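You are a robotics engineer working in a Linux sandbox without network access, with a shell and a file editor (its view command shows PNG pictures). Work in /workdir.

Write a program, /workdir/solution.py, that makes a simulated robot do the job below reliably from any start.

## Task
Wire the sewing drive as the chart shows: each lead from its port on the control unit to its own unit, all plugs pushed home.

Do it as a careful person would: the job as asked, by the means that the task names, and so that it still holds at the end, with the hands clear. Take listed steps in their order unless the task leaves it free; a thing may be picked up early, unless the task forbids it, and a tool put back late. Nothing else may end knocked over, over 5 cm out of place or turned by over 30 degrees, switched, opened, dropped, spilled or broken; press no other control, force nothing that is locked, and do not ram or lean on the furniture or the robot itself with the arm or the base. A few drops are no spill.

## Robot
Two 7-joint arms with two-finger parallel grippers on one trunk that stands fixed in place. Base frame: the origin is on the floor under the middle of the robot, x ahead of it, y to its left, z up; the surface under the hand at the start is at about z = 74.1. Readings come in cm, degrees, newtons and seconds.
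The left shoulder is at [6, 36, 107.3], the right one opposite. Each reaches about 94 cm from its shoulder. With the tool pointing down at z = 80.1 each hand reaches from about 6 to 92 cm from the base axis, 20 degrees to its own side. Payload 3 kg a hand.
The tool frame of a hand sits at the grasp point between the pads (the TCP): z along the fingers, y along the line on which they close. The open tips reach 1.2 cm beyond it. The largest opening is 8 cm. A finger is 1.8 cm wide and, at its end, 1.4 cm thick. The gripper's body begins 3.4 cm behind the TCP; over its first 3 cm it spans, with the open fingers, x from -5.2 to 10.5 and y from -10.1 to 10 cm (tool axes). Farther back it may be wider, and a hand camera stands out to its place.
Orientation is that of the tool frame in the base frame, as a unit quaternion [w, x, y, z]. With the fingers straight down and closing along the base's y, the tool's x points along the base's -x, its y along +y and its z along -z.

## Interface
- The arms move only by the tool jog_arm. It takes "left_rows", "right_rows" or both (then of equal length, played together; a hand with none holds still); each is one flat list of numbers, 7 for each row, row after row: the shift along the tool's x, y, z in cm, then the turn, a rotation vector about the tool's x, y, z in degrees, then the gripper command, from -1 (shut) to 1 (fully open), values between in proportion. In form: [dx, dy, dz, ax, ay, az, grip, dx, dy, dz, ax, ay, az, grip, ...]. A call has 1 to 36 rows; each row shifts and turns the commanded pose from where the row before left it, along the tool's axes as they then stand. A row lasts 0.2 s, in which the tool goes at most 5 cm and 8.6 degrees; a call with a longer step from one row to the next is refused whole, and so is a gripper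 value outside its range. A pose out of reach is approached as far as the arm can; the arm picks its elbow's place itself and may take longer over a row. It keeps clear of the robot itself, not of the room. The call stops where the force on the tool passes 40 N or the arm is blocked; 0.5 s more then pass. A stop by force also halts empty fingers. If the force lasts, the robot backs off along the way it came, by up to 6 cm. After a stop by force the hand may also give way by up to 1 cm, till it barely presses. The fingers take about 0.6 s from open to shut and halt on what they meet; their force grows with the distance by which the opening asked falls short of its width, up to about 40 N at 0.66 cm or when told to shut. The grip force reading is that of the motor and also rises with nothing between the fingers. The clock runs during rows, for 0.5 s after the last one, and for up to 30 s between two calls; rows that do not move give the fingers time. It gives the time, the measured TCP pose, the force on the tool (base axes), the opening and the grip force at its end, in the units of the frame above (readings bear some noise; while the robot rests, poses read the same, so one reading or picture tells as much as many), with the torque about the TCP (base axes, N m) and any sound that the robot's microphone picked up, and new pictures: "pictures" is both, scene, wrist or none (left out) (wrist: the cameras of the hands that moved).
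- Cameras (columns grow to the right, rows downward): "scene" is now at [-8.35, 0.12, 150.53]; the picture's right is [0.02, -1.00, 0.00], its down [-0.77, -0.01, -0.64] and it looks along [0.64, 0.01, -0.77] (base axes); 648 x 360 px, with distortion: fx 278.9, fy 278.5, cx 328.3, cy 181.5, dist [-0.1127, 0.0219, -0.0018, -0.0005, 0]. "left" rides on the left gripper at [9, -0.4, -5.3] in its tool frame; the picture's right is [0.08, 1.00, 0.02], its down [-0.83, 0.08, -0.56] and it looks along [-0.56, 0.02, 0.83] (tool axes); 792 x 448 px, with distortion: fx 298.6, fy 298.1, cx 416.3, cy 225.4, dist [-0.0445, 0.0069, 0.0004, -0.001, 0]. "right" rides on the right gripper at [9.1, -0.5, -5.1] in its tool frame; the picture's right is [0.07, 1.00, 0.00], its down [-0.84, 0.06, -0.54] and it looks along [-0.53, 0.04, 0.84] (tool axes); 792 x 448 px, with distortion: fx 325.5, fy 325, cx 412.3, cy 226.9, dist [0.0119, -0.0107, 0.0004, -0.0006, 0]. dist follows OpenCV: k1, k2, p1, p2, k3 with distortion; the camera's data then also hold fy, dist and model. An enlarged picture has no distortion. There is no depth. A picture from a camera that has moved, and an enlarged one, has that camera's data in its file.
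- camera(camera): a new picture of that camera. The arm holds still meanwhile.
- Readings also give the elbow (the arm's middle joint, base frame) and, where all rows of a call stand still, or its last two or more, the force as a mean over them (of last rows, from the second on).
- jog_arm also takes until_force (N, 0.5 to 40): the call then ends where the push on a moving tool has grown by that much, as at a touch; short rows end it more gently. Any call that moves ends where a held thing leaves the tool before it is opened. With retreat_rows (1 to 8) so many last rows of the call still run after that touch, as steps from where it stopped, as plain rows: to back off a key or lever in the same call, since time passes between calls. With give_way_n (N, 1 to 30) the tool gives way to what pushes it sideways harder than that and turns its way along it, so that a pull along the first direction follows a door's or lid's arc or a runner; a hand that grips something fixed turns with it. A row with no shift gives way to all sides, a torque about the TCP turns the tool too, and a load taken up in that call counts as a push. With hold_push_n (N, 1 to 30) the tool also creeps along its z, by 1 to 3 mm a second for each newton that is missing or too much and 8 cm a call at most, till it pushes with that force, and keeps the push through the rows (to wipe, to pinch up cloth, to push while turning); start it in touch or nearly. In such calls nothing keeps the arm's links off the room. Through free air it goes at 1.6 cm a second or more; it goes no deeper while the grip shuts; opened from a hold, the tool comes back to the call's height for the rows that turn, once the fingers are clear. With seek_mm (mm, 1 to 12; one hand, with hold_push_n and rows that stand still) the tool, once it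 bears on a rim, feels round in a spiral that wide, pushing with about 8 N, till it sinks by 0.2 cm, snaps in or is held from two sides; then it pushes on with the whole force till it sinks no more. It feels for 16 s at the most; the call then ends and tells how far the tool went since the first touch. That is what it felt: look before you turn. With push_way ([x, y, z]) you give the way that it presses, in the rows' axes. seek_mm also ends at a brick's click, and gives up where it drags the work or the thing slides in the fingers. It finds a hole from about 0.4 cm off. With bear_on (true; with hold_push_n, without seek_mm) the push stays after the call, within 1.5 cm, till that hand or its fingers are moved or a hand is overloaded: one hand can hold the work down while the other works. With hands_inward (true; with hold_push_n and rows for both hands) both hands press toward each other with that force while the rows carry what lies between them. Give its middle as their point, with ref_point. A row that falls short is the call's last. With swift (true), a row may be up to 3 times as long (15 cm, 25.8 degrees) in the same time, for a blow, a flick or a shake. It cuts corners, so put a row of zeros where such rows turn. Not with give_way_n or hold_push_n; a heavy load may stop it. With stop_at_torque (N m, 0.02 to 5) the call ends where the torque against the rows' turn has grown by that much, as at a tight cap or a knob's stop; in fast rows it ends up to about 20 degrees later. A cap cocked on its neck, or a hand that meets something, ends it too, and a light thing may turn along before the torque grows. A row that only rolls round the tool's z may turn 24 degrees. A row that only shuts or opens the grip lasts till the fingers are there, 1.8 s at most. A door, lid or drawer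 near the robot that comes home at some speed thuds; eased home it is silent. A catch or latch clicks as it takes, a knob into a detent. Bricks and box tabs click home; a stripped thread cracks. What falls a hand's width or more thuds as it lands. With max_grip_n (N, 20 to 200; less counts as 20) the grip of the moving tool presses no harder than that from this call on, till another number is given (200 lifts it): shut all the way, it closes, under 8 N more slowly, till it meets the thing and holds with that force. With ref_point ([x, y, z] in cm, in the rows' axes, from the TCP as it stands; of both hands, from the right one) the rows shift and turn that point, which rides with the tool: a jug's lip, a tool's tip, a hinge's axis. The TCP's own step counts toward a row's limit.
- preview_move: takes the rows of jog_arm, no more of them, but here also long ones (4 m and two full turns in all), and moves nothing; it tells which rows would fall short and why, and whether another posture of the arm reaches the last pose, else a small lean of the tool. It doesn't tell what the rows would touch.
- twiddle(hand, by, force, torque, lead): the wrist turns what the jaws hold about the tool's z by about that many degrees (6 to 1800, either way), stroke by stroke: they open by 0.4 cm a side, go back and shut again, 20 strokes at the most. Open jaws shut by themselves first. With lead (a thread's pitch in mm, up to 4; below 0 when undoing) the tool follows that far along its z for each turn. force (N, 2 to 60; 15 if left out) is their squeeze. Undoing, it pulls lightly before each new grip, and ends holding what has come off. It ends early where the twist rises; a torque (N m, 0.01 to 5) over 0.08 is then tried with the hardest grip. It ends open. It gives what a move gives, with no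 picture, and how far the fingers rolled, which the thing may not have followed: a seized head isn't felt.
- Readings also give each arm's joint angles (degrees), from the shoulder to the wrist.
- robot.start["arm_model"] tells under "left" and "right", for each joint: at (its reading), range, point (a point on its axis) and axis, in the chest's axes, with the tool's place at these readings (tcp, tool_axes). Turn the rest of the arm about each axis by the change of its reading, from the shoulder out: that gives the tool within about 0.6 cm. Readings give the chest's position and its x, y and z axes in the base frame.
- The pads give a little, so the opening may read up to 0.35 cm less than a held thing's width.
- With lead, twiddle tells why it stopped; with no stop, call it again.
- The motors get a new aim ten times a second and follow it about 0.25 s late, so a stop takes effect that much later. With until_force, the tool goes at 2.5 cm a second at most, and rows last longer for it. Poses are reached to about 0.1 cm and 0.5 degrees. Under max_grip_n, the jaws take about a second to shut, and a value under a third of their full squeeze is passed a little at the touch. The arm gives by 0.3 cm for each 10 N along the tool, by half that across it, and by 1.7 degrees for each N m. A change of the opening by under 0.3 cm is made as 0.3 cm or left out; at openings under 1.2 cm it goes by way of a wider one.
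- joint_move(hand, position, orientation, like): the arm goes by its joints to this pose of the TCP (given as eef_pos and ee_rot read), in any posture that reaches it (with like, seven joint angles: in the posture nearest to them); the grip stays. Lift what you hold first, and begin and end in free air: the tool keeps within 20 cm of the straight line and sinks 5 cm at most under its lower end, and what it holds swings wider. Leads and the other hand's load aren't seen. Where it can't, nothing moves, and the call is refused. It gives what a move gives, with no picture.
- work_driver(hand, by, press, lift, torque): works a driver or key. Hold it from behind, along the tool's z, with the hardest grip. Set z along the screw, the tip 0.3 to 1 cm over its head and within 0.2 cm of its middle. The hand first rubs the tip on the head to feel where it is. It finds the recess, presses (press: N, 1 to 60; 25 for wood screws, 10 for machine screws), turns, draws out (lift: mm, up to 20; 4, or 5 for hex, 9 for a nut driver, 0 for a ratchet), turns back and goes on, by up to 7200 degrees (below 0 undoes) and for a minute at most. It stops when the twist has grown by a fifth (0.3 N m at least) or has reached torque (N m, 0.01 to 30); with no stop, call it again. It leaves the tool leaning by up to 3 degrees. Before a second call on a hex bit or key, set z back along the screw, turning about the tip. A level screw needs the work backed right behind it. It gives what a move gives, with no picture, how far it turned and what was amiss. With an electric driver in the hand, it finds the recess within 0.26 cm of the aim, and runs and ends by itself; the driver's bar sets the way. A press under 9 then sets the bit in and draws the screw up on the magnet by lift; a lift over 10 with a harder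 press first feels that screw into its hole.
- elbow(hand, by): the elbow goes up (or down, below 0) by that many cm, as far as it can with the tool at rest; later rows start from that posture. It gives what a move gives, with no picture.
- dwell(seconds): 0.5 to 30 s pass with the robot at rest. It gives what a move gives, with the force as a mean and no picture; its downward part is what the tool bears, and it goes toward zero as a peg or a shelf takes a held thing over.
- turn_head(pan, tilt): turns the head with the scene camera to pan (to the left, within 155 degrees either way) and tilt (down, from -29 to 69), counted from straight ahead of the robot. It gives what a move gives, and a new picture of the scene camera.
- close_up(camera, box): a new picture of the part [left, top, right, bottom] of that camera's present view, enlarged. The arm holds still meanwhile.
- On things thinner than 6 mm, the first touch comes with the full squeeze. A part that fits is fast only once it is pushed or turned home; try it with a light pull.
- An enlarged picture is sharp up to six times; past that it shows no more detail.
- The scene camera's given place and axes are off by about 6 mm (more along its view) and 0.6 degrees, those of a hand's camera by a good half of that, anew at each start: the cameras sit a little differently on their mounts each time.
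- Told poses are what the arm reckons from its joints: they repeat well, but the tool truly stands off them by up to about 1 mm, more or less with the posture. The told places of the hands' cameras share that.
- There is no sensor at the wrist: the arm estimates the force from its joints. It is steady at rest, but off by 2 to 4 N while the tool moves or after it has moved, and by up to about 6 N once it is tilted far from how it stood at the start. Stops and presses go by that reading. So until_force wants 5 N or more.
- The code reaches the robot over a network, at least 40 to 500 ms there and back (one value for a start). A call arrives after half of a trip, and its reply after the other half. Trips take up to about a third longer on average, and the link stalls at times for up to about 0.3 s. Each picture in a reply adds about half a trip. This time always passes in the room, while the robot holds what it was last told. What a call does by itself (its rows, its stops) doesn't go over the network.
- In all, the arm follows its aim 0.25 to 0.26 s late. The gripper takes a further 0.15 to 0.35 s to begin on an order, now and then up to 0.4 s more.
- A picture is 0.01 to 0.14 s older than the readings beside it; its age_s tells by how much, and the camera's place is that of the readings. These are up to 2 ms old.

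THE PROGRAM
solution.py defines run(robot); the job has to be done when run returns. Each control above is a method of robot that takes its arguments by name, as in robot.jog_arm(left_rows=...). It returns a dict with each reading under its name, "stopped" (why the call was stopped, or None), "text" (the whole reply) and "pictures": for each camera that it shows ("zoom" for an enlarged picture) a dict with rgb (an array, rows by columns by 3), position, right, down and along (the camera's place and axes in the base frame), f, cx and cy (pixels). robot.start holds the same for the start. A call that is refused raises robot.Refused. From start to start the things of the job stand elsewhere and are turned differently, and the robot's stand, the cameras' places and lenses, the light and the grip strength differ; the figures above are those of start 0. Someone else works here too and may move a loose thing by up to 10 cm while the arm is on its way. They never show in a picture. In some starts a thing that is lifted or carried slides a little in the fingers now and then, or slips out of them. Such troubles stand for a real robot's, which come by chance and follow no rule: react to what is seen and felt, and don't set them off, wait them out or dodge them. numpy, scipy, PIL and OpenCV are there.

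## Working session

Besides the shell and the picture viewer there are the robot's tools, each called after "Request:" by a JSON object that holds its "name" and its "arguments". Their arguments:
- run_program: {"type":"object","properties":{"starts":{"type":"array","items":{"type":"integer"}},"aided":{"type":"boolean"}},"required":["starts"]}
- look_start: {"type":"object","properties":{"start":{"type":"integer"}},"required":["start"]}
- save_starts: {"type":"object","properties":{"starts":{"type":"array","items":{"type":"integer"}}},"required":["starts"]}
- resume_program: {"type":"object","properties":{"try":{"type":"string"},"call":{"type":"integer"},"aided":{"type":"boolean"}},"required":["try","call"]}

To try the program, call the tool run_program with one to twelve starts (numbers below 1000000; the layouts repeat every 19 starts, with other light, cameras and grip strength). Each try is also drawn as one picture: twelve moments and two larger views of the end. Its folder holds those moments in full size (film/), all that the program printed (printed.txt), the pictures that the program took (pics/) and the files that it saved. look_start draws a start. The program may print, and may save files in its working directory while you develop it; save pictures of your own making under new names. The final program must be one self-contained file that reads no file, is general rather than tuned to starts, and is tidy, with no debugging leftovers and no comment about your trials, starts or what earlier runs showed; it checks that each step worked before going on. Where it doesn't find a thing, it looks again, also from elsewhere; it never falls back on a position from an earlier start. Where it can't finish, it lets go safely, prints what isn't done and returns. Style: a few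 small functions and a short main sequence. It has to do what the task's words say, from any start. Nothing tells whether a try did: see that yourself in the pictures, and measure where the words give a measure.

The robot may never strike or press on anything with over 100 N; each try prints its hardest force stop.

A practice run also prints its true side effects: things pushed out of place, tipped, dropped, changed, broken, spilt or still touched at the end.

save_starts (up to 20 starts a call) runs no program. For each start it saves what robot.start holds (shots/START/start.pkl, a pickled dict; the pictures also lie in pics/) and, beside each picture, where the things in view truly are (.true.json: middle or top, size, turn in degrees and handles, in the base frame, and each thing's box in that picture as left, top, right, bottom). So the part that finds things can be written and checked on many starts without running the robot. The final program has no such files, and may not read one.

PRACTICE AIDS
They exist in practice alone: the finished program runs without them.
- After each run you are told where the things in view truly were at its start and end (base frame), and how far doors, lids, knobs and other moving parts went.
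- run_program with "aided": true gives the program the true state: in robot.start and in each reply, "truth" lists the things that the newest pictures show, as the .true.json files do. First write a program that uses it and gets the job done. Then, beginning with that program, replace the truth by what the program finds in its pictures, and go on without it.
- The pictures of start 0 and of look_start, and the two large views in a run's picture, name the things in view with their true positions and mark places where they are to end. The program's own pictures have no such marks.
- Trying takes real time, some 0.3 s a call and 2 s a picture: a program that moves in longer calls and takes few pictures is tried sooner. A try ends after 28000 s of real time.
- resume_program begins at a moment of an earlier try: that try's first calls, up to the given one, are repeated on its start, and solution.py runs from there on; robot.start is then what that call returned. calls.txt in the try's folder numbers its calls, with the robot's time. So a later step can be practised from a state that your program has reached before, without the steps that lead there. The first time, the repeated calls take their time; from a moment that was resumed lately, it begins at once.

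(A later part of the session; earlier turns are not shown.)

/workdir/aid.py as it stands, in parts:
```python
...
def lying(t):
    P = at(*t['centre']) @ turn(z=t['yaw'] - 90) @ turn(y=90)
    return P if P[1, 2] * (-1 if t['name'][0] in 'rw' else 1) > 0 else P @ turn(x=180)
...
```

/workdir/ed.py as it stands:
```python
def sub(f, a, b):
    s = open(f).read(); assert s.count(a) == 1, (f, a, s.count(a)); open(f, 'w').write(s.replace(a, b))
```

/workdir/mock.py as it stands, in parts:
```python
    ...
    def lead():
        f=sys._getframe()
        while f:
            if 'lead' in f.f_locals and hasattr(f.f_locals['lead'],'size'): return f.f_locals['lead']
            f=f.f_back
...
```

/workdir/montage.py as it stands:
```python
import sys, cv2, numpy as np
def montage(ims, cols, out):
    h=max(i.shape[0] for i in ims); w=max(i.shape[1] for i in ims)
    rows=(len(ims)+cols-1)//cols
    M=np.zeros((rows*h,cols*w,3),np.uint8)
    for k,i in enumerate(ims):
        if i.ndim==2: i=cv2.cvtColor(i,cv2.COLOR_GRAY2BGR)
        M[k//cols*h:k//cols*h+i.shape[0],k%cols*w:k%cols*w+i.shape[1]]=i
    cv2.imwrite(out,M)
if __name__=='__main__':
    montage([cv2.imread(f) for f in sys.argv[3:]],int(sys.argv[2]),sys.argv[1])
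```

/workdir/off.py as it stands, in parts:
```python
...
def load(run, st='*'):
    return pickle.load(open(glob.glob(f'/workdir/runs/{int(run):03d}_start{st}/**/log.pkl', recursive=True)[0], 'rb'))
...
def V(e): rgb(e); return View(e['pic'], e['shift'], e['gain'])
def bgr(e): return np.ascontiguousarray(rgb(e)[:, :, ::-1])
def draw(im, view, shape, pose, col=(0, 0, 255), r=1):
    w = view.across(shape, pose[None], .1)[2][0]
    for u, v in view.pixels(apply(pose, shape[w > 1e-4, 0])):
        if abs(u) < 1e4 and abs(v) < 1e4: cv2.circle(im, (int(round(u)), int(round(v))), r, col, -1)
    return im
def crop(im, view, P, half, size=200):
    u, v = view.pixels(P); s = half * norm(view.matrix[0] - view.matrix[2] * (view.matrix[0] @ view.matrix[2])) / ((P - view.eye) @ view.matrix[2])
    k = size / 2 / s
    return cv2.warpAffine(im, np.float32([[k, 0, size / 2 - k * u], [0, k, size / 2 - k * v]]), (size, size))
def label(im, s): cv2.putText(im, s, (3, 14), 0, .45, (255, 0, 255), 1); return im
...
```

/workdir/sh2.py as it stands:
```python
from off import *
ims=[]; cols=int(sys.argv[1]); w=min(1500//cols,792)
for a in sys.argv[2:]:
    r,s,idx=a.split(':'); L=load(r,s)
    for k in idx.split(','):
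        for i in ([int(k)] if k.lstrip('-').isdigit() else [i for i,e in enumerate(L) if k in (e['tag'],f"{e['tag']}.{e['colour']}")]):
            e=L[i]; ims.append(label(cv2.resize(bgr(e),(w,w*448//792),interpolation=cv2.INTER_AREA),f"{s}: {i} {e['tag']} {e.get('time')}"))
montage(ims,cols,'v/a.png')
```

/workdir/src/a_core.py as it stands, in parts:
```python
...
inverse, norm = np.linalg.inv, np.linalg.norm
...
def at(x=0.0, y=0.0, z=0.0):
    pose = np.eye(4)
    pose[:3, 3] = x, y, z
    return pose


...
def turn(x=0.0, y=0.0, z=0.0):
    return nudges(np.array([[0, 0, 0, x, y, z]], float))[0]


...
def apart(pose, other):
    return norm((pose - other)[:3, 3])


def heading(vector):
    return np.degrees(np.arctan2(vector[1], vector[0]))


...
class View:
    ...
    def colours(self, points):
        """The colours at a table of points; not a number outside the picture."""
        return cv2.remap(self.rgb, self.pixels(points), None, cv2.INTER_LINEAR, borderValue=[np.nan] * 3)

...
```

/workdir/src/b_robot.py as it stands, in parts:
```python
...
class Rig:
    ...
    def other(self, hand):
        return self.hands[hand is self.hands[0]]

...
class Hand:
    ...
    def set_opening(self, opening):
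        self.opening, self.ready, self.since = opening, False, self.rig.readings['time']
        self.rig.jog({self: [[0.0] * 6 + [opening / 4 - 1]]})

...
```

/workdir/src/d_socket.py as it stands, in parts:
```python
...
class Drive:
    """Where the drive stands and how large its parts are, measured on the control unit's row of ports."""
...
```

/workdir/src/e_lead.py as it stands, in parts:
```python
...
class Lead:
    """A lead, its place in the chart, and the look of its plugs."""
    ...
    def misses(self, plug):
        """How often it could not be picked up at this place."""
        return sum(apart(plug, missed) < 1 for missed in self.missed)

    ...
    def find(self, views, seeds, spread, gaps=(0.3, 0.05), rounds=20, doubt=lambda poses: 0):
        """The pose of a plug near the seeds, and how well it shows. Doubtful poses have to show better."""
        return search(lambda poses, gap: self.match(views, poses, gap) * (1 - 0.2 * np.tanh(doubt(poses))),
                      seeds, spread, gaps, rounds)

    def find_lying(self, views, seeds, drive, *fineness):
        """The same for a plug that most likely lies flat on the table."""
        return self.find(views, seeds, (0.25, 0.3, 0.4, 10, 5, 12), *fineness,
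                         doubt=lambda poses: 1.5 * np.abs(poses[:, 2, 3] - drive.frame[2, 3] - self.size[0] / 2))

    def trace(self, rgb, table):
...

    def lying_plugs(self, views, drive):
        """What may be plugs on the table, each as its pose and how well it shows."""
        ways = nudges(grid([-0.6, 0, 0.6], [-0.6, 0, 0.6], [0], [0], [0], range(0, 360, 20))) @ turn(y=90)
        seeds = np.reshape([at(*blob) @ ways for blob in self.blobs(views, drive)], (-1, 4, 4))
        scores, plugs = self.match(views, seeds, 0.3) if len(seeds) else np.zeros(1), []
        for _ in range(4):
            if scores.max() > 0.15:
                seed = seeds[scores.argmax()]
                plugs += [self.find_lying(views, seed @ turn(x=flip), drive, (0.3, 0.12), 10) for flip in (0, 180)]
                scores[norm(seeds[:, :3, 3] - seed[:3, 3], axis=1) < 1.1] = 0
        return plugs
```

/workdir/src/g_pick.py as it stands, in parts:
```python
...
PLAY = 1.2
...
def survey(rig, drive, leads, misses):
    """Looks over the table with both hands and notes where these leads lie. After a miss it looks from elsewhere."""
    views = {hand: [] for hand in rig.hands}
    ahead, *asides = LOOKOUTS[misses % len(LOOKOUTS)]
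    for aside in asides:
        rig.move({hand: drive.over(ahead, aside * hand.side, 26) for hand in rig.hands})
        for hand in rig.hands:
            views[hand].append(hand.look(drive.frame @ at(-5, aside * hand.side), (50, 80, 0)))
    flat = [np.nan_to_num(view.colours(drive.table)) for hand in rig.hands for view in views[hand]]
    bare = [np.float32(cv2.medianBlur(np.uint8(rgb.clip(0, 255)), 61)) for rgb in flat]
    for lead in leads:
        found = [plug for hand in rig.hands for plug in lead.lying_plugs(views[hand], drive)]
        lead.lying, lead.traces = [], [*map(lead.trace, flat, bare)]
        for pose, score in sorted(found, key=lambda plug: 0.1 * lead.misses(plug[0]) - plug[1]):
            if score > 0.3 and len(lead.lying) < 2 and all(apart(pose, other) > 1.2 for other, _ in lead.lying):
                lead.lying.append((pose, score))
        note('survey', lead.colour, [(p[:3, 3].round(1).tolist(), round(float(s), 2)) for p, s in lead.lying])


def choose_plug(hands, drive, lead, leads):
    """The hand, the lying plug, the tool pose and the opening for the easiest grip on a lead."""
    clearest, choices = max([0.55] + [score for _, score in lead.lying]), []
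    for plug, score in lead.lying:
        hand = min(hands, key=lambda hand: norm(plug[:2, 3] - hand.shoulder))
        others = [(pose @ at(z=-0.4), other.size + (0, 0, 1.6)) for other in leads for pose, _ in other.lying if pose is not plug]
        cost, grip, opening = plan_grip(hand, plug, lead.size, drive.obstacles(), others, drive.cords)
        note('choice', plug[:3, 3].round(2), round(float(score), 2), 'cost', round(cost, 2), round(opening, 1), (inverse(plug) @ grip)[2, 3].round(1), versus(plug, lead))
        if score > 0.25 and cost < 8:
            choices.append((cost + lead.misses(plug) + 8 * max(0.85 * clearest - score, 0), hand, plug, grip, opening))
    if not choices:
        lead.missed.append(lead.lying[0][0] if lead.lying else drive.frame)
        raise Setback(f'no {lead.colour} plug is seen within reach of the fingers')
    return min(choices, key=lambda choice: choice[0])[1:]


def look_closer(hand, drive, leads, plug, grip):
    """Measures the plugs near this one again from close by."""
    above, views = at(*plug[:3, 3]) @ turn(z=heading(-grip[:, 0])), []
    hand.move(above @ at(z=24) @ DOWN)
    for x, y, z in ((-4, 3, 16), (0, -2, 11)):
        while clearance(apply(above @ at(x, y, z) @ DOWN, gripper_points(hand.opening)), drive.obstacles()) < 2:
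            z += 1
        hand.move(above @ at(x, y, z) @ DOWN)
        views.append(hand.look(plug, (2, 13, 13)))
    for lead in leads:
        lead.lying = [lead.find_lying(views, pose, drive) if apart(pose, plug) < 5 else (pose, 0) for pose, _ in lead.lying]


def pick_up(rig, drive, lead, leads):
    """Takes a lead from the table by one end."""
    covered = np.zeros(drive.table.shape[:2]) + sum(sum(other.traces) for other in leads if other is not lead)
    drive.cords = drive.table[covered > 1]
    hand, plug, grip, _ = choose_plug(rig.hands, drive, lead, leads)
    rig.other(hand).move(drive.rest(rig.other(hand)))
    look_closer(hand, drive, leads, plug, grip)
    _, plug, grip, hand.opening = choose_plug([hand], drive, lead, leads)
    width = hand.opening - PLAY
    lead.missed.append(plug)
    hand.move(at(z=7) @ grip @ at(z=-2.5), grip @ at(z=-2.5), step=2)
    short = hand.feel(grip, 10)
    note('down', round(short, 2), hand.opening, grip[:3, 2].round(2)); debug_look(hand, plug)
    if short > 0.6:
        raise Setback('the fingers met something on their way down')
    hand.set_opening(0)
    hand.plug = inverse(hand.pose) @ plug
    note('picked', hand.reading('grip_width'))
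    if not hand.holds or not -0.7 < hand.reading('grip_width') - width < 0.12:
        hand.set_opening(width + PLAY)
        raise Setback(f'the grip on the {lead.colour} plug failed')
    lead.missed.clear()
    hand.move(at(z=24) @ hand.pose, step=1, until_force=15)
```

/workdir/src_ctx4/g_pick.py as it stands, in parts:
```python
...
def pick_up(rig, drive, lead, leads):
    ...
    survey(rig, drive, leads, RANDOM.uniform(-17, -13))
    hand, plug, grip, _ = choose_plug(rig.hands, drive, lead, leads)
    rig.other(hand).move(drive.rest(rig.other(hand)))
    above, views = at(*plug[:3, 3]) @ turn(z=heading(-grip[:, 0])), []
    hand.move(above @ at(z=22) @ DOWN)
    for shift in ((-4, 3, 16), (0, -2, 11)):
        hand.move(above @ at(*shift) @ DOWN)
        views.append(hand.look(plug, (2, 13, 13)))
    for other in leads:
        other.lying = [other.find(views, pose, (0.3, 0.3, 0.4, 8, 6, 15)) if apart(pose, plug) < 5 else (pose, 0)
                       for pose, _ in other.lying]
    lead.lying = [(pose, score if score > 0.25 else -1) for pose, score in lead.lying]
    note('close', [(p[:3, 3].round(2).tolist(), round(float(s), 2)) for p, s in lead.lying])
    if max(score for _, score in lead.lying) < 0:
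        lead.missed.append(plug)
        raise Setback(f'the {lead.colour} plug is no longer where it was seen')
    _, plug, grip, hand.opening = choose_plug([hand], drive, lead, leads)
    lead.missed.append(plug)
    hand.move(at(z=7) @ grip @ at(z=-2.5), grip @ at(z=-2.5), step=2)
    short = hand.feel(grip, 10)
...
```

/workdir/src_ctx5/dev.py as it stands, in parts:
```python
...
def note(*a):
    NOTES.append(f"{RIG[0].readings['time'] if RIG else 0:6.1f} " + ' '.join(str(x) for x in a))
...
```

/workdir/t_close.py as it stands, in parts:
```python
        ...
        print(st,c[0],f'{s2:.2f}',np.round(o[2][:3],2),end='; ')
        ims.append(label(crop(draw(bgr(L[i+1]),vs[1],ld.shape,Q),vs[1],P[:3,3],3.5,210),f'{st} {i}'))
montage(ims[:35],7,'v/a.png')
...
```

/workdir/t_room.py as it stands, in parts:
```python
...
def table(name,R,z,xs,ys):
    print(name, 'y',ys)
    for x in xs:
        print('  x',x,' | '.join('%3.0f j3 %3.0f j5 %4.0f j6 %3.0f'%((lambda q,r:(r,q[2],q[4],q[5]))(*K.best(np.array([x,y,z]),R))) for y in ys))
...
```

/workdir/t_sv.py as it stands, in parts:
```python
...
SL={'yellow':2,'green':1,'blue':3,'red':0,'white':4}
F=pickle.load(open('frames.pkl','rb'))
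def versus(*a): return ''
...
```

View /workdir/v/a.png

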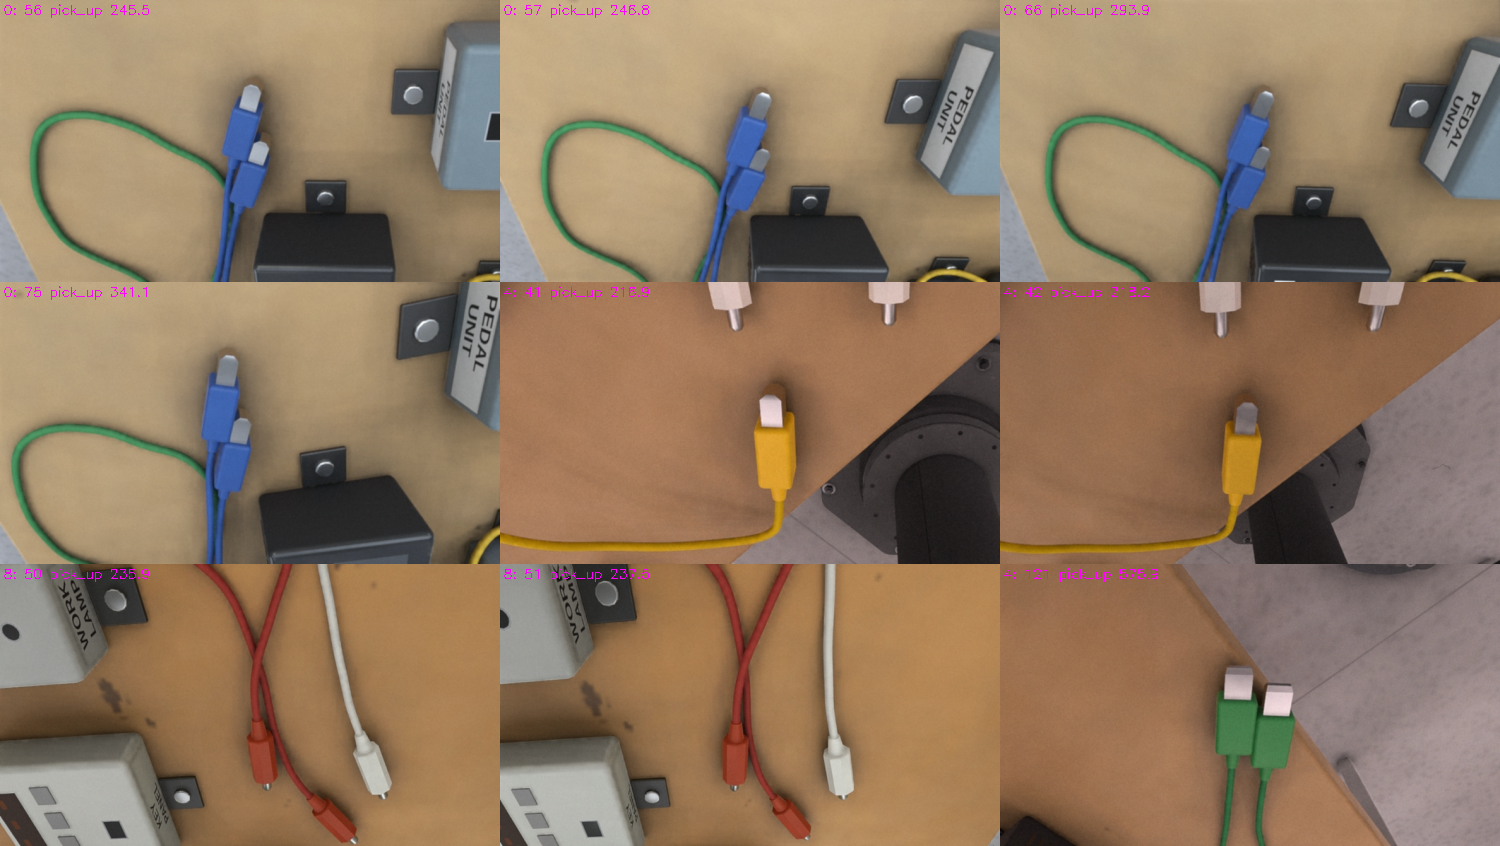

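```bash
cd /workdir && python3 - <<'E'
from ed import sub
sub('src/e_lead.py','''        """The same for a plug that most likely lies flat on the table."""
        return self.find(views, seeds, (0.25, 0.3, 0.4, 10, 5, 12), *fineness,
                         doubt=lambda poses: 1.5 * np.abs(poses[:, 2, 3] - drive.frame[2, 3] - self.size[0] / 2))
''','''        """The same for a plug that most likely lies on the table."""
        def hovering(poses):
            return np.abs(poses[:, 2, 3] - drive.frame[2, 3] - norm(poses[:, 2, :2] * self.size[:2], axis=1) / 2)
        return self.find(views, seeds, (0.25, 0.3, 0.4, 8, 8, 12), *fineness, doubt=lambda poses: 1.5 * hovering(poses))
''')
sub('src/e_lead.py','''    def lying_plugs(self, views, drive):
''','''    def lying_plugs(self, views, drive, rolls, finest):
''')
sub('src/e_lead.py','''                plugs += [self.find_lying(views, seed @ turn(x=flip), drive, (0.3, 0.12), 10) for flip in (0, 180)]
                scores[norm(seeds[:, :3, 3] - seed[:3, 3], axis=1) < 1.1] = 0
        return plugs
''','''                plugs += [self.find_lying(views, seed @ turn(x=flip) @ turn(z=roll), drive, (0.3, finest), 10 + 2 * len(rolls))
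                          for flip in (0, 180) for roll in rolls[:1 if self.is_round else 2]]
                scores[norm(seeds[:, :3, 3] - seed[:3, 3], axis=1) < 1.1] = 0
        return plugs

    def keep_best(self, plugs):
        """Takes the two best of these finds that do not overlap for its plugs."""
        self.lying = []
        for pose, score in sorted(plugs, key=lambda plug: 0.1 * self.misses(plug[0]) - plug[1]):
            gaps = [norm((inverse(other) @ pose)[:3, 3] / (1.1, 1.1, 3.2)) for other, _ in self.lying]
            if score > 0.28 and len(gaps) < 2 and min(gaps, default=1) >= 1:
                self.lying.append((pose, score))
''')
E
cat > t_close2.py <<'E'
from off import *
SL={'red':0,'green':1,'yellow':2,'blue':3,'white':4}
F=pickle.load(open('frames.pkl','rb')); ims=[]; res=[]
for run,st in eval(sys.argv[1]):
    L=load(run,st); B,k=F[st][:2]
    idx=[i for i,e in enumerate(L) if e['tag']=='pick_up'][::2]
    seen=[]
    for i in idx:
        e=L[i]; c=e['colour']; ld=Lead(c,SL[c],k); vs=[V(L[i]),V(L[i+1])]
        T=[t for t in e['truth'] if t['name']==c+' plug' and norm(t['centre']-e['place'][:3,3])<5.5]
        if not T: continue
        t=min(T,key=lambda t:norm(t['centre']-e['place'][:3,3]))
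        if any(norm(np.subtract(t['centre'],s))<.3 for s in seen): continue
        seen.append(t['centre'])
        D=Drive.__new__(Drive); D.frame=B; D.scale=k; D.leads=[]; t0=time.time()
        ld.keep_best([p for p in ld.lying_plugs(vs,D,(0,90),.05) if apart(p[0],e['place'])<5.5])
        out=[]; im=bgr(L[i+1])
        for Q,s in ld.lying:
            t=min(T,key=lambda t:norm(t['centre']-Q[:3,3]))
            lev=at(*(Q@at(z=.05 if ld.is_round else -.125))[:3,3])@turn(z=heading(Q[:,2]))
            d=(inverse(lev)@[*t['centre'],1])[:3]; res.append(d)
            out.append(f"{s:.2f}"+('R' if abs(Q[2,1])>.7 and not ld.is_round else '')+(f' {d.round(1)}' if abs(d).max()>.4 else ''))
            draw(im,vs[1],ld.shape,Q)
        print(st,i,c[0],len(T),*out,f'{time.time()-t0:.0f}s',end='; ')
        ims.append(label(crop(im,vs[1],e['place'][:3,3],5,210),f'{st} {i}'))
montage(ims[:42],7,'v/a.png')
r=np.array(res); print(np.median(r,0).round(2),np.percentile(abs(r),85,axis=0).round(2))
E
python3 t_close2.py "[(26,s) for s in (0,3,4,5,8,9,13,17)]"
```

```text
0 9 y 2 0.44 0.41 3s; 0 56 b 2 0.38R 0.37R [0.9 0.1 0.2] 1s; 0 65 b 2 0.38R [-0.5 -0.1  0.1] 0.36R [ 1.  -0.   0.3] 2s; 0 74 b 2 0.41R 0.39R [1.  0.  0.3] 2s; 0 92 g 2 0.44R 0.37 1s; 0 139 r 1 0.58 2s; 0 180 w 2 0.61 0.60 1s; 0 221 b 2 0.43R 0.42R 2s; 3 9 y 2 0.49 0.47 2s; 3 56 g 1 0.47 1s; 3 103 b 1 0.46 2s; 3 144 w 1 0.58 1s; 3 189 r 2 0.50 0.47 2s; 4 9 y 1 0.49 2s; 4 41 y 1 0.42R [-0.5 -0.1 -0. ] 1s; 4 120 g 2 0.47 0.46 2s; 5 9 y 2 0.40 0.37 1s; 5 56 g 2 0.36 0.33 2s; 5 106 g 1 0.37R [-0.5  0.2  0.2] 1s; 5 188 b 2 0.40R 0.39R 1s; 5 197 b 2 0.39 [-0.1 -0.1 -0.5] 0.39 [-0.2 -0.1 -0.4] 1s; 5 242 r 1 0.37 1s; 5 283 w 2 0.37 0.37 2s; 8 9 y 2 0.44 0.43 3s; 8 50 r 1 0.48 2s; 8 59 g 2 0.52 0.49 2s; 8 106 b 1 0.51 1s; 9 9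 y 2 0.45 0.45 3s; 9 50 g 2 0.47 0.46 1s; 9 97 b 2 0.49R 0.47 1s; 9 144 r 1 0.54 1s; 9 185 w 2 0.73 0.69 1s; 13 9 y 1 0.48 1s; 13 56 g 2 0.52 0.51 1s; 17 9 b 1 0.55 2s; 17 68 y 1 0.41 3s; 17 109 g 2 0.51R 0.45 2s; 17 172 r 1 0.61 1s; 17 181 r 1 0.60 1s; 17 222 w 2 0.67 0.63 1s; [-0.06 -0.02  0.03] [0.27 0.13 0.17]
```

View /workdir/v/a.png

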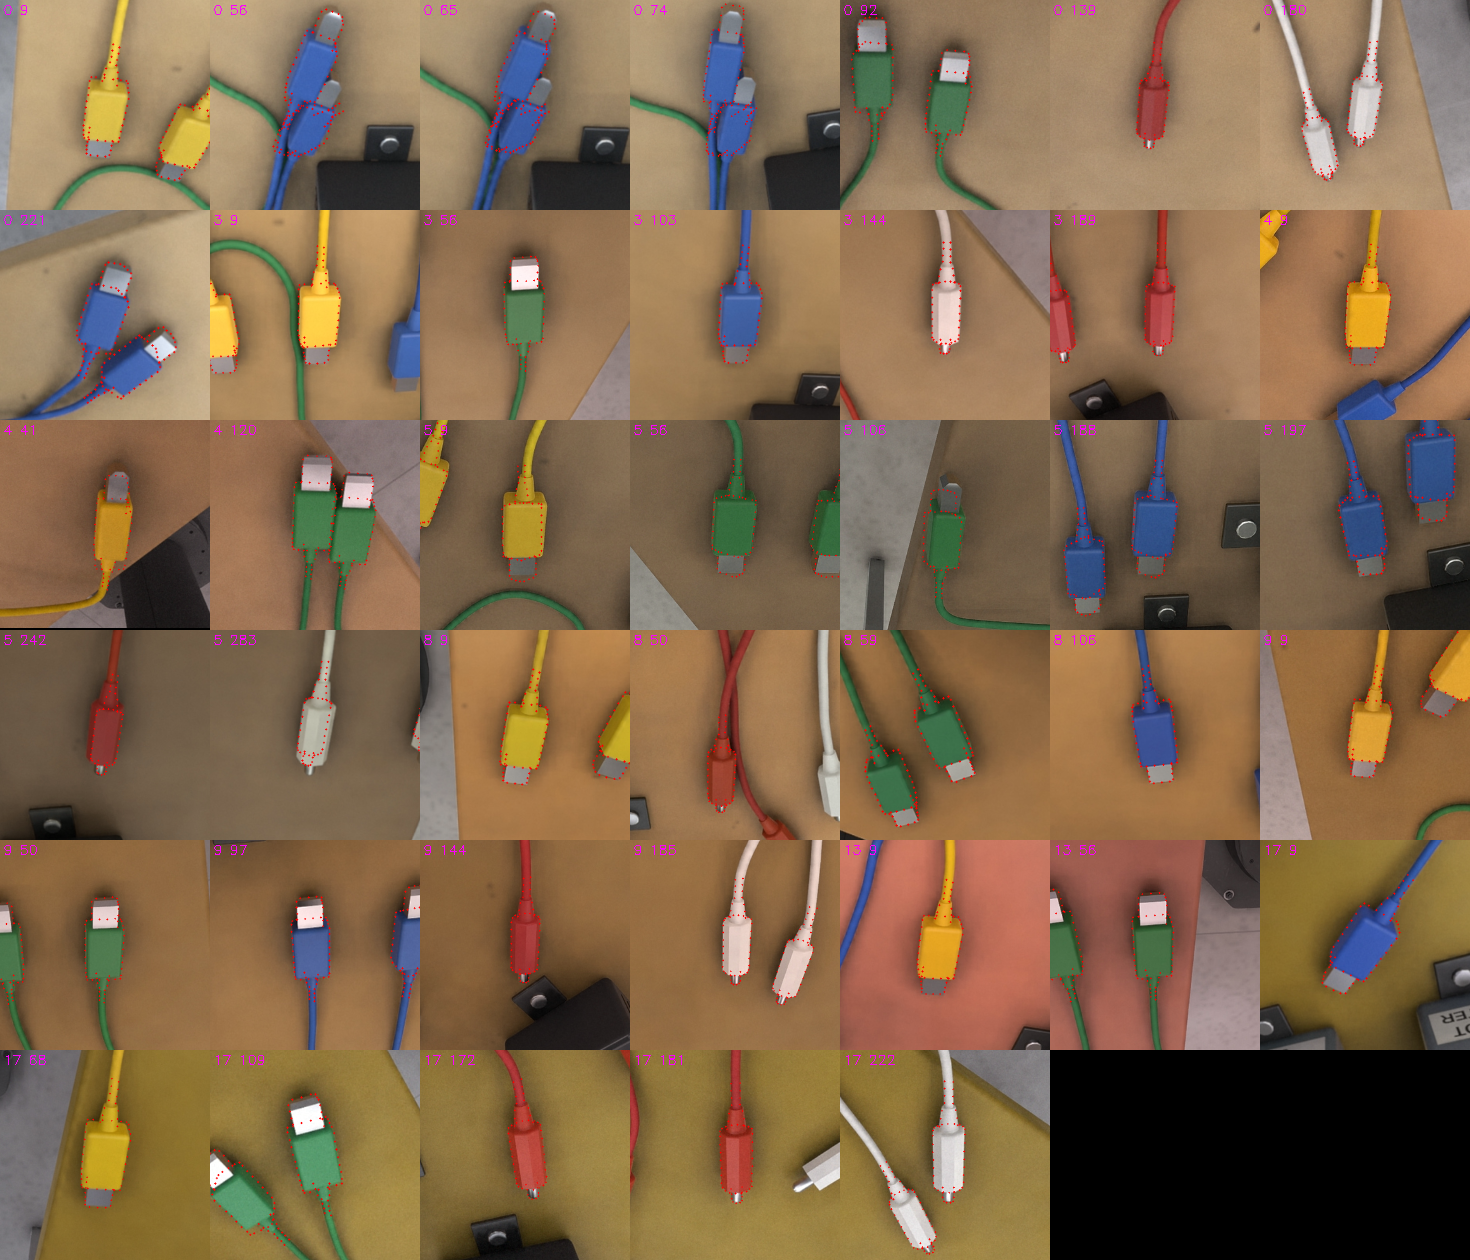

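```bash
cd /workdir && awk '$1>900' runs/026_start9/notes.txt | grep -vE "joints|survey" | cut -c1-150 | head -50; python3 - <<'E'
from off import *
L=load(26,9)
print([(i,e['tag'],e['time']) for i,e in enumerate(L) if i>195 and e['tag'] in('approach','s_approach','s_run')])
E
```

```text
 920.5 far 0.53 [ 0.3 -0.   0.5] [ 90. -16.  10.] #199 true [-0.06 -0.12  0.04] tilt 19/19 yaw -64
 922.7 near [0.52 0.52 0.51 0.52] [-93.  17.  -9.] #200 true [0.04 0.14 0.05] tilt 19/19 yaw -61
 922.7 swing 0 43254 #203 true [0.04 0.14 0.05] tilt 19/19 yaw -61
 928.5 before #204 true [0.04 0.14 0.05] tilt 19/19 yaw -61
 934.2 held 0.54 1.23 [-0.07 -0.05 -0.19] [ 0. -1.  1.] #206 true [ 0.29 -0.01  0.06] tilt 21/23 yaw 9
 937.4 held 0.52 1.23 [-0.06 -0.14 -0.17] [ 0. -2.  1.] #207 true [0.31 0.02 0.08] tilt 26/28 yaw 10
 941.0 socket 0.99 [ 0.31 -0.06 -0.07] 0.0
 941.0 held 0.52 1.23 [-0.11  0.03 -0.18] [ 0. -1.  1.] #211 true [ 0.26 -0.03  0.12] tilt 2/3 yaw 11
 944.3 aim #212 true [ 0.29 -0.08  0.12] tilt 0/2 yaw 11
 949.0 push 0 [-0.25  0.02 -0.  ] [-3.6, 3.7, 3.2] snap stopped in row 3 (right hand): it sank and bears again, or is held from two sides; the command
 953.4 seated white unit #213 true [ 0.03 -0.03  0.07] tilt 0/4 yaw 10
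 960.1 held 0.44 1.19 [ 0.02 -0.09 -0.15] [-0.  0.  1.] #214 true [0.08 0.02 0.16] tilt 26/24 yaw -15
 963.5 socket 0.30 [-1.38  0.5  -0.5 ] 0.0
 963.5 held 0.46 1.19 [ 0.05 -0.03 -0.06] [-0.  1.  1.] #218 true [ 0.08 -0.    0.17] tilt 2/1 yaw -16
 967.1 aim #219 true [0.1  0.06 0.11] tilt 0/3 yaw -16
 984.1 push 0 [0.08 0.35 1.22] [-6.5, -6.4, 8.5] None None
 985.7 held 0.39 1.18 [ 0.    0.04 -0.12] [-0.  1.  1.] #220 true [ 0.11 -0.02  0.21] tilt 1/2 yaw -15
 988.2 aim #221 true [ 0.16 -0.09  0.16] tilt 3/5 yaw -16
1005.7 push -3 [ 0.42 -0.27  1.11] [2.6, 0.3, 6.1] None None
1007.3 held 0.38 1.18 [-0.06  0.01 -0.02] [-0.  0.  1.] #222 true [0.17 0.02 0.16] tilt 3/5 yaw -16
1009.7 aim #223 true [ 0.2  -0.02  0.18] tilt 4/2 yaw -16
1027.0 push 4 [ 0.25 -0.56  1.25] [2.7, 1.5, 7.3] None None
1028.6 held 0.44 1.18 [-0.03 -0.01 -0.01] [-0.  1.  1.] #224 true [ 0.14 -0.02  0.13] tilt 4/3 yaw -16
1031.0 aim #225 true [ 0.2  -0.05  0.16] tilt 8/9 yaw -16
1048.2 push -8 [-0.27  0.51  1.18] [-6.7, 6.2, 9.7] None None
1049.8 held 0.33 1.18 [ 0.02  0.02 -0.01] [-0.  1.  1.] #226 true [ 0.14 -0.01  0.11] tilt 8/9 yaw -16
1052.5 aim #227 true [ 0.07 -0.01  0.19] tilt 9/8 yaw -15
1069.7 push 9 [ 0.61 -0.51  1.19] [3.5, 3.2, 6.3] None None
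1071.3 held 0.45 1.18 [ 0.03 -0.04  0.05] [ 0. -0.  1.] #228 true [0.09 0.07 0.11] tilt 9/9 yaw -16
1074.1 aim #229 true [0.03 0.02 0.05] tilt 13/12 yaw -16
1089.7 push -13 [-1.05  0.77  1.21] [-2.9, -3.6, 5.0] None None
1091.3 SETBACK the white plug does not go in [] 
1127.3 held 0.57 1.23 [-0.04  0.01 -0.06] [-0. -0. -0.] #232 true [-0.03 -0.03  0.09] tilt 0/1 yaw 13
1155.8 far 0.64 [ 2.4 -3.1  2. ] [ 39.  28. -31.] #234 true [0.06 0.07 0.12] tilt 41/42 yaw 22
1158.7 near [0.59 0.58 0.59 0.57] [ 35.  31. -29.] #235 true [0.08 0.03 0.12] tilt 42/42 yaw 26
1158.7 swing 0 105012 #238 true [0.08 0.03 0.12] tilt 42/42 yaw 26
1165.1 before #239 true [0.08 0.03 0.12] tilt 42/42 yaw 26
1172.2 held 0.45 1.23 [-0.02  0.05 -0.01] [-0.  0.  4.] #241 true [ 0.04 -0.05  0.05] tilt 24/21 yaw 58
1176.5 held 0.54 1.23 [-0.13 -0.01 -0.1 ] [-0. -0. -0.] #242 true [0.06 0.04 0.05] tilt 25/25 yaw 11
1180.6 socket 0.99 [ 0.19 -0.08 -0.01] 0.0
1180.6 held 0.51 1.23 [-0.1   0.01 -0.02] [-0.  1. -0.] #246 true [0.1  0.01 0.04] tilt 1/1 yaw 12
1184.0 aim #247 true [0.05 0.01 0.02] tilt 0/1 yaw 12
1191.5 push 0 [-0.11  0.1   0.47] [3.7, -0.4, -0.2] None stopped in row 3 (left hand): the arm was blocked (arm near the other arm); the commanded pos
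1193.1 held 0.52 1.25 [-0.04  0.02 -0.05] [-0. -1. -0.] #248 true [ 0.03 -0.06  0.04] tilt 2/2 yaw 13
1195.4 aim #249 true [ 0.02 -0.03  0.03] tilt 3/5 yaw 13
1203.2 push -3 [-0.24  0.03  0.33] [3.6, 2.1, -1.5] None stopped in row 3 (right hand): it sank and bears again, or is held from two sides; the comman
1204.9 held 0.56 1.23 [-0.04  0.04 -0.04] [-0. -1. -0.] #250 true [ 0.02 -0.04  0.09] tilt 4/6 yaw 12
1207.3 aim #251 true [ 0.05 -0.01  0.09] tilt 4/3 yaw 12
1214.9 push 4 [-0.12  0.03 -0.06] [0.2, 0.0, 2.3] snap stopped in row 3 (right hand): it sank and bears again, or is held from two sides; the commande
1218.8 seated white unit #252 true [-0.05 -0.04  0.  ] tilt 0/2 yaw 12
[(208, 'approach', 939.6), (209, 'approach', 941.0), (210, 's_approach', 941.0), (215, 'approach', 962.1), (216, 'approach', 963.5), (217, 's_approach', 963.5), (243, 'approach', 1178.7), (244, 'approach', 1180.6), (245, 's_approach', 1180.6), (254, 'approach', 1227.9), (255, 'approach', 1229.5), (256, 's_approach', 1229.5)]
```

```bash
cd /workdir && python3 sh2.py 3 26:9:215,216,217,219,255,256 26:3:s_run | tail -1; cp v/a.png v/c.png
```

```text
(no output)
```

View /workdir/v/c.png

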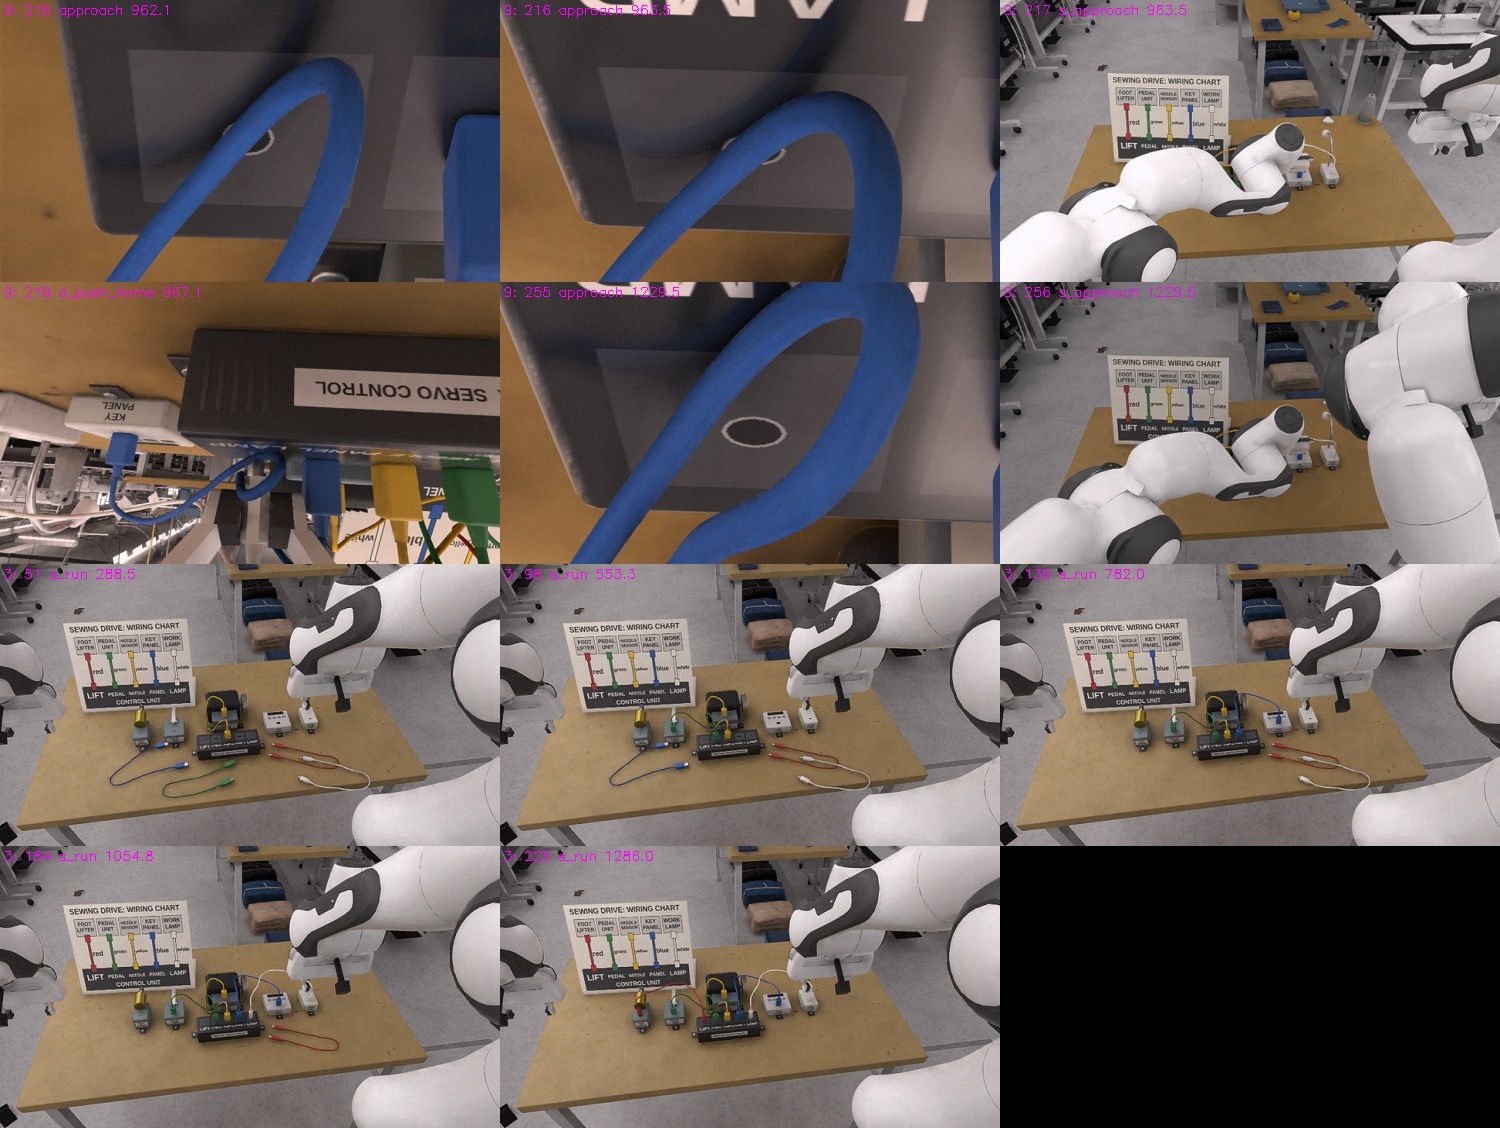

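```bash
cd /workdir && python3 - <<'E'
from ed import sub
sub('src/g_pick.py','''    flat = [np.nan_to_num(view.colours(drive.table)) for hand in rig.hands for view in views[hand]]
''','''    every_view = sum(views.values(), [])
    flat = [np.nan_to_num(view.colours(drive.table)) for view in every_view]
''')
sub('src/g_pick.py','''        found = [plug for hand in rig.hands for plug in lead.lying_plugs(views[hand], drive)]
        lead.lying, lead.traces = [], [*map(lead.trace, flat, bare)]
        for pose, score in sorted(found, key=lambda plug: 0.1 * lead.misses(plug[0]) - plug[1]):
            if score > 0.3 and len(lead.lying) < 2 and all(apart(pose, other) > 1.2 for other, _ in lead.lying):
                lead.lying.append((pose, score))
        note('survey', lead.colour, [(p[:3, 3].round(1).tolist(), round(float(s), 2)) for p, s in lead.lying])
''','''        lead.keep_best([plug for hand in rig.hands for plug in lead.lying_plugs(views[hand], drive, [0], 0.12)])
        lead.traces, lead.port_covered = [*map(lead.trace, flat, bare)], drive.shows_cord_on_port(every_view, lead.slot)
        note('survey', lead.colour, [(p[:3, 3].round(1).tolist(), round(float(s), 2)) for p, s in lead.lying], lead.port_covered)
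''')
sub('src/g_pick.py','''def look_closer(hand, drive, leads, plug, grip):
''','''def look_closer(hand, drive, lead, leads, plug, grip):
''')
sub('src/g_pick.py','''    for lead in leads:
        lead.lying = [lead.find_lying(views, pose, drive) if apart(pose, plug) < 5 else (pose, 0) for pose, _ in lead.lying]
''','''    for other in leads:
        other.lying = [other.find_lying(views, pose, drive) if apart(pose, plug) < 5 else (pose, 0) for pose, _ in other.lying]
    lead.keep_best(lead.lying + lead.lying_plugs(views, drive, [0, 90], 0.05))
''')
sub('src/g_pick.py','''    look_closer(hand, drive, leads, plug, grip)
    _, plug, grip, hand.opening = choose_plug([hand], drive, lead, leads)
    width = hand.opening - PLAY
    lead.missed.append(plug)
''','''    lead.aimed_at = plug
    look_closer(hand, drive, lead, leads, plug, grip)
    _, plug, grip, hand.opening = choose_plug([hand], drive, lead, leads)
    lead.aimed_at, width = plug, hand.opening - PLAY
''')
sub('src/g_pick.py','''    if not choices:
        lead.missed.append(lead.lying[0][0] if lead.lying else drive.frame)
''','''    if not choices:
''')
sub('src/g_pick.py','''    if short > 0.6:
''','''    if short > 0.6:
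        hand.set_opening(hand.opening + 2)
''')
E
sed -n '/^def choose_plug/,$p' src/g_pick.py
```

```text
def choose_plug(hands, drive, lead, leads):
    """The hand, the lying plug, the tool pose and the opening for the easiest grip on a lead."""
    clearest, choices = max([0.55] + [score for _, score in lead.lying]), []
    for plug, score in lead.lying:
        hand = min(hands, key=lambda hand: norm(plug[:2, 3] - hand.shoulder))
        others = [(pose @ at(z=-0.4), other.size + (0, 0, 1.6)) for other in leads for pose, _ in other.lying if pose is not plug]
        cost, grip, opening = plan_grip(hand, plug, lead.size, drive.obstacles(), others, drive.cords)
        note('choice', plug[:3, 3].round(2), round(float(score), 2), 'cost', round(cost, 2), round(opening, 1), (inverse(plug) @ grip)[2, 3].round(1), versus(plug, lead))
        if score > 0.25 and cost < 8:
            choices.append((cost + lead.misses(plug) + 8 * max(0.85 * clearest - score, 0), hand, plug, grip, opening))
    if not choices:
        raise Setback(f'no {lead.colour} plug is seen within reach of the fingers')
    return min(choices, key=lambda choice: choice[0])[1:]


def look_closer(hand, drive, lead, leads, plug, grip):
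    """Measures the plugs near this one again from close by."""
    above, views = at(*plug[:3, 3]) @ turn(z=heading(-grip[:, 0])), []
    hand.move(above @ at(z=24) @ DOWN)
    for x, y, z in ((-4, 3, 16), (0, -2, 11)):
        while clearance(apply(above @ at(x, y, z) @ DOWN, gripper_points(hand.opening)), drive.obstacles()) < 2:
            z += 1
        hand.move(above @ at(x, y, z) @ DOWN)
        views.append(hand.look(plug, (2, 13, 13)))
    for other in leads:
        other.lying = [other.find_lying(views, pose, drive) if apart(pose, plug) < 5 else (pose, 0) for pose, _ in other.lying]
    lead.keep_best(lead.lying + lead.lying_plugs(views, drive, [0, 90], 0.05))


def pick_up(rig, drive, lead, leads):
    """Takes a lead from the table by one end."""
    covered = np.zeros(drive.table.shape[:2]) + sum(sum(other.traces) for other in leads if other is not lead)
    drive.cords = drive.table[covered > 1]
    hand, plug, grip, _ = choose_plug(rig.hands, drive, lead, leads)
    rig.other(hand).move(drive.rest(rig.other(hand)))
    lead.aimed_at = plug
    look_closer(hand, drive, lead, leads, plug, grip)
    _, plug, grip, hand.opening = choose_plug([hand], drive, lead, leads)
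    lead.aimed_at, width = plug, hand.opening - PLAY
    hand.move(at(z=7) @ grip @ at(z=-2.5), grip @ at(z=-2.5), step=2)
    short = hand.feel(grip, 10)
    note('down', round(short, 2), hand.opening, grip[:3, 2].round(2)); debug_look(hand, plug)
    if short > 0.6:
        hand.set_opening(hand.opening + 2)
        raise Setback('the fingers met something on their way down')
    hand.set_opening(0)
    hand.plug = inverse(hand.pose) @ plug
    note('picked', hand.reading('grip_width'))
    if not hand.holds or not -0.7 < hand.reading('grip_width') - width < 0.12:
        hand.set_opening(width + PLAY)
        raise Setback(f'the grip on the {lead.colour} plug failed')
    lead.missed.clear()
    hand.move(at(z=24) @ hand.pose, step=1, until_force=15)
```

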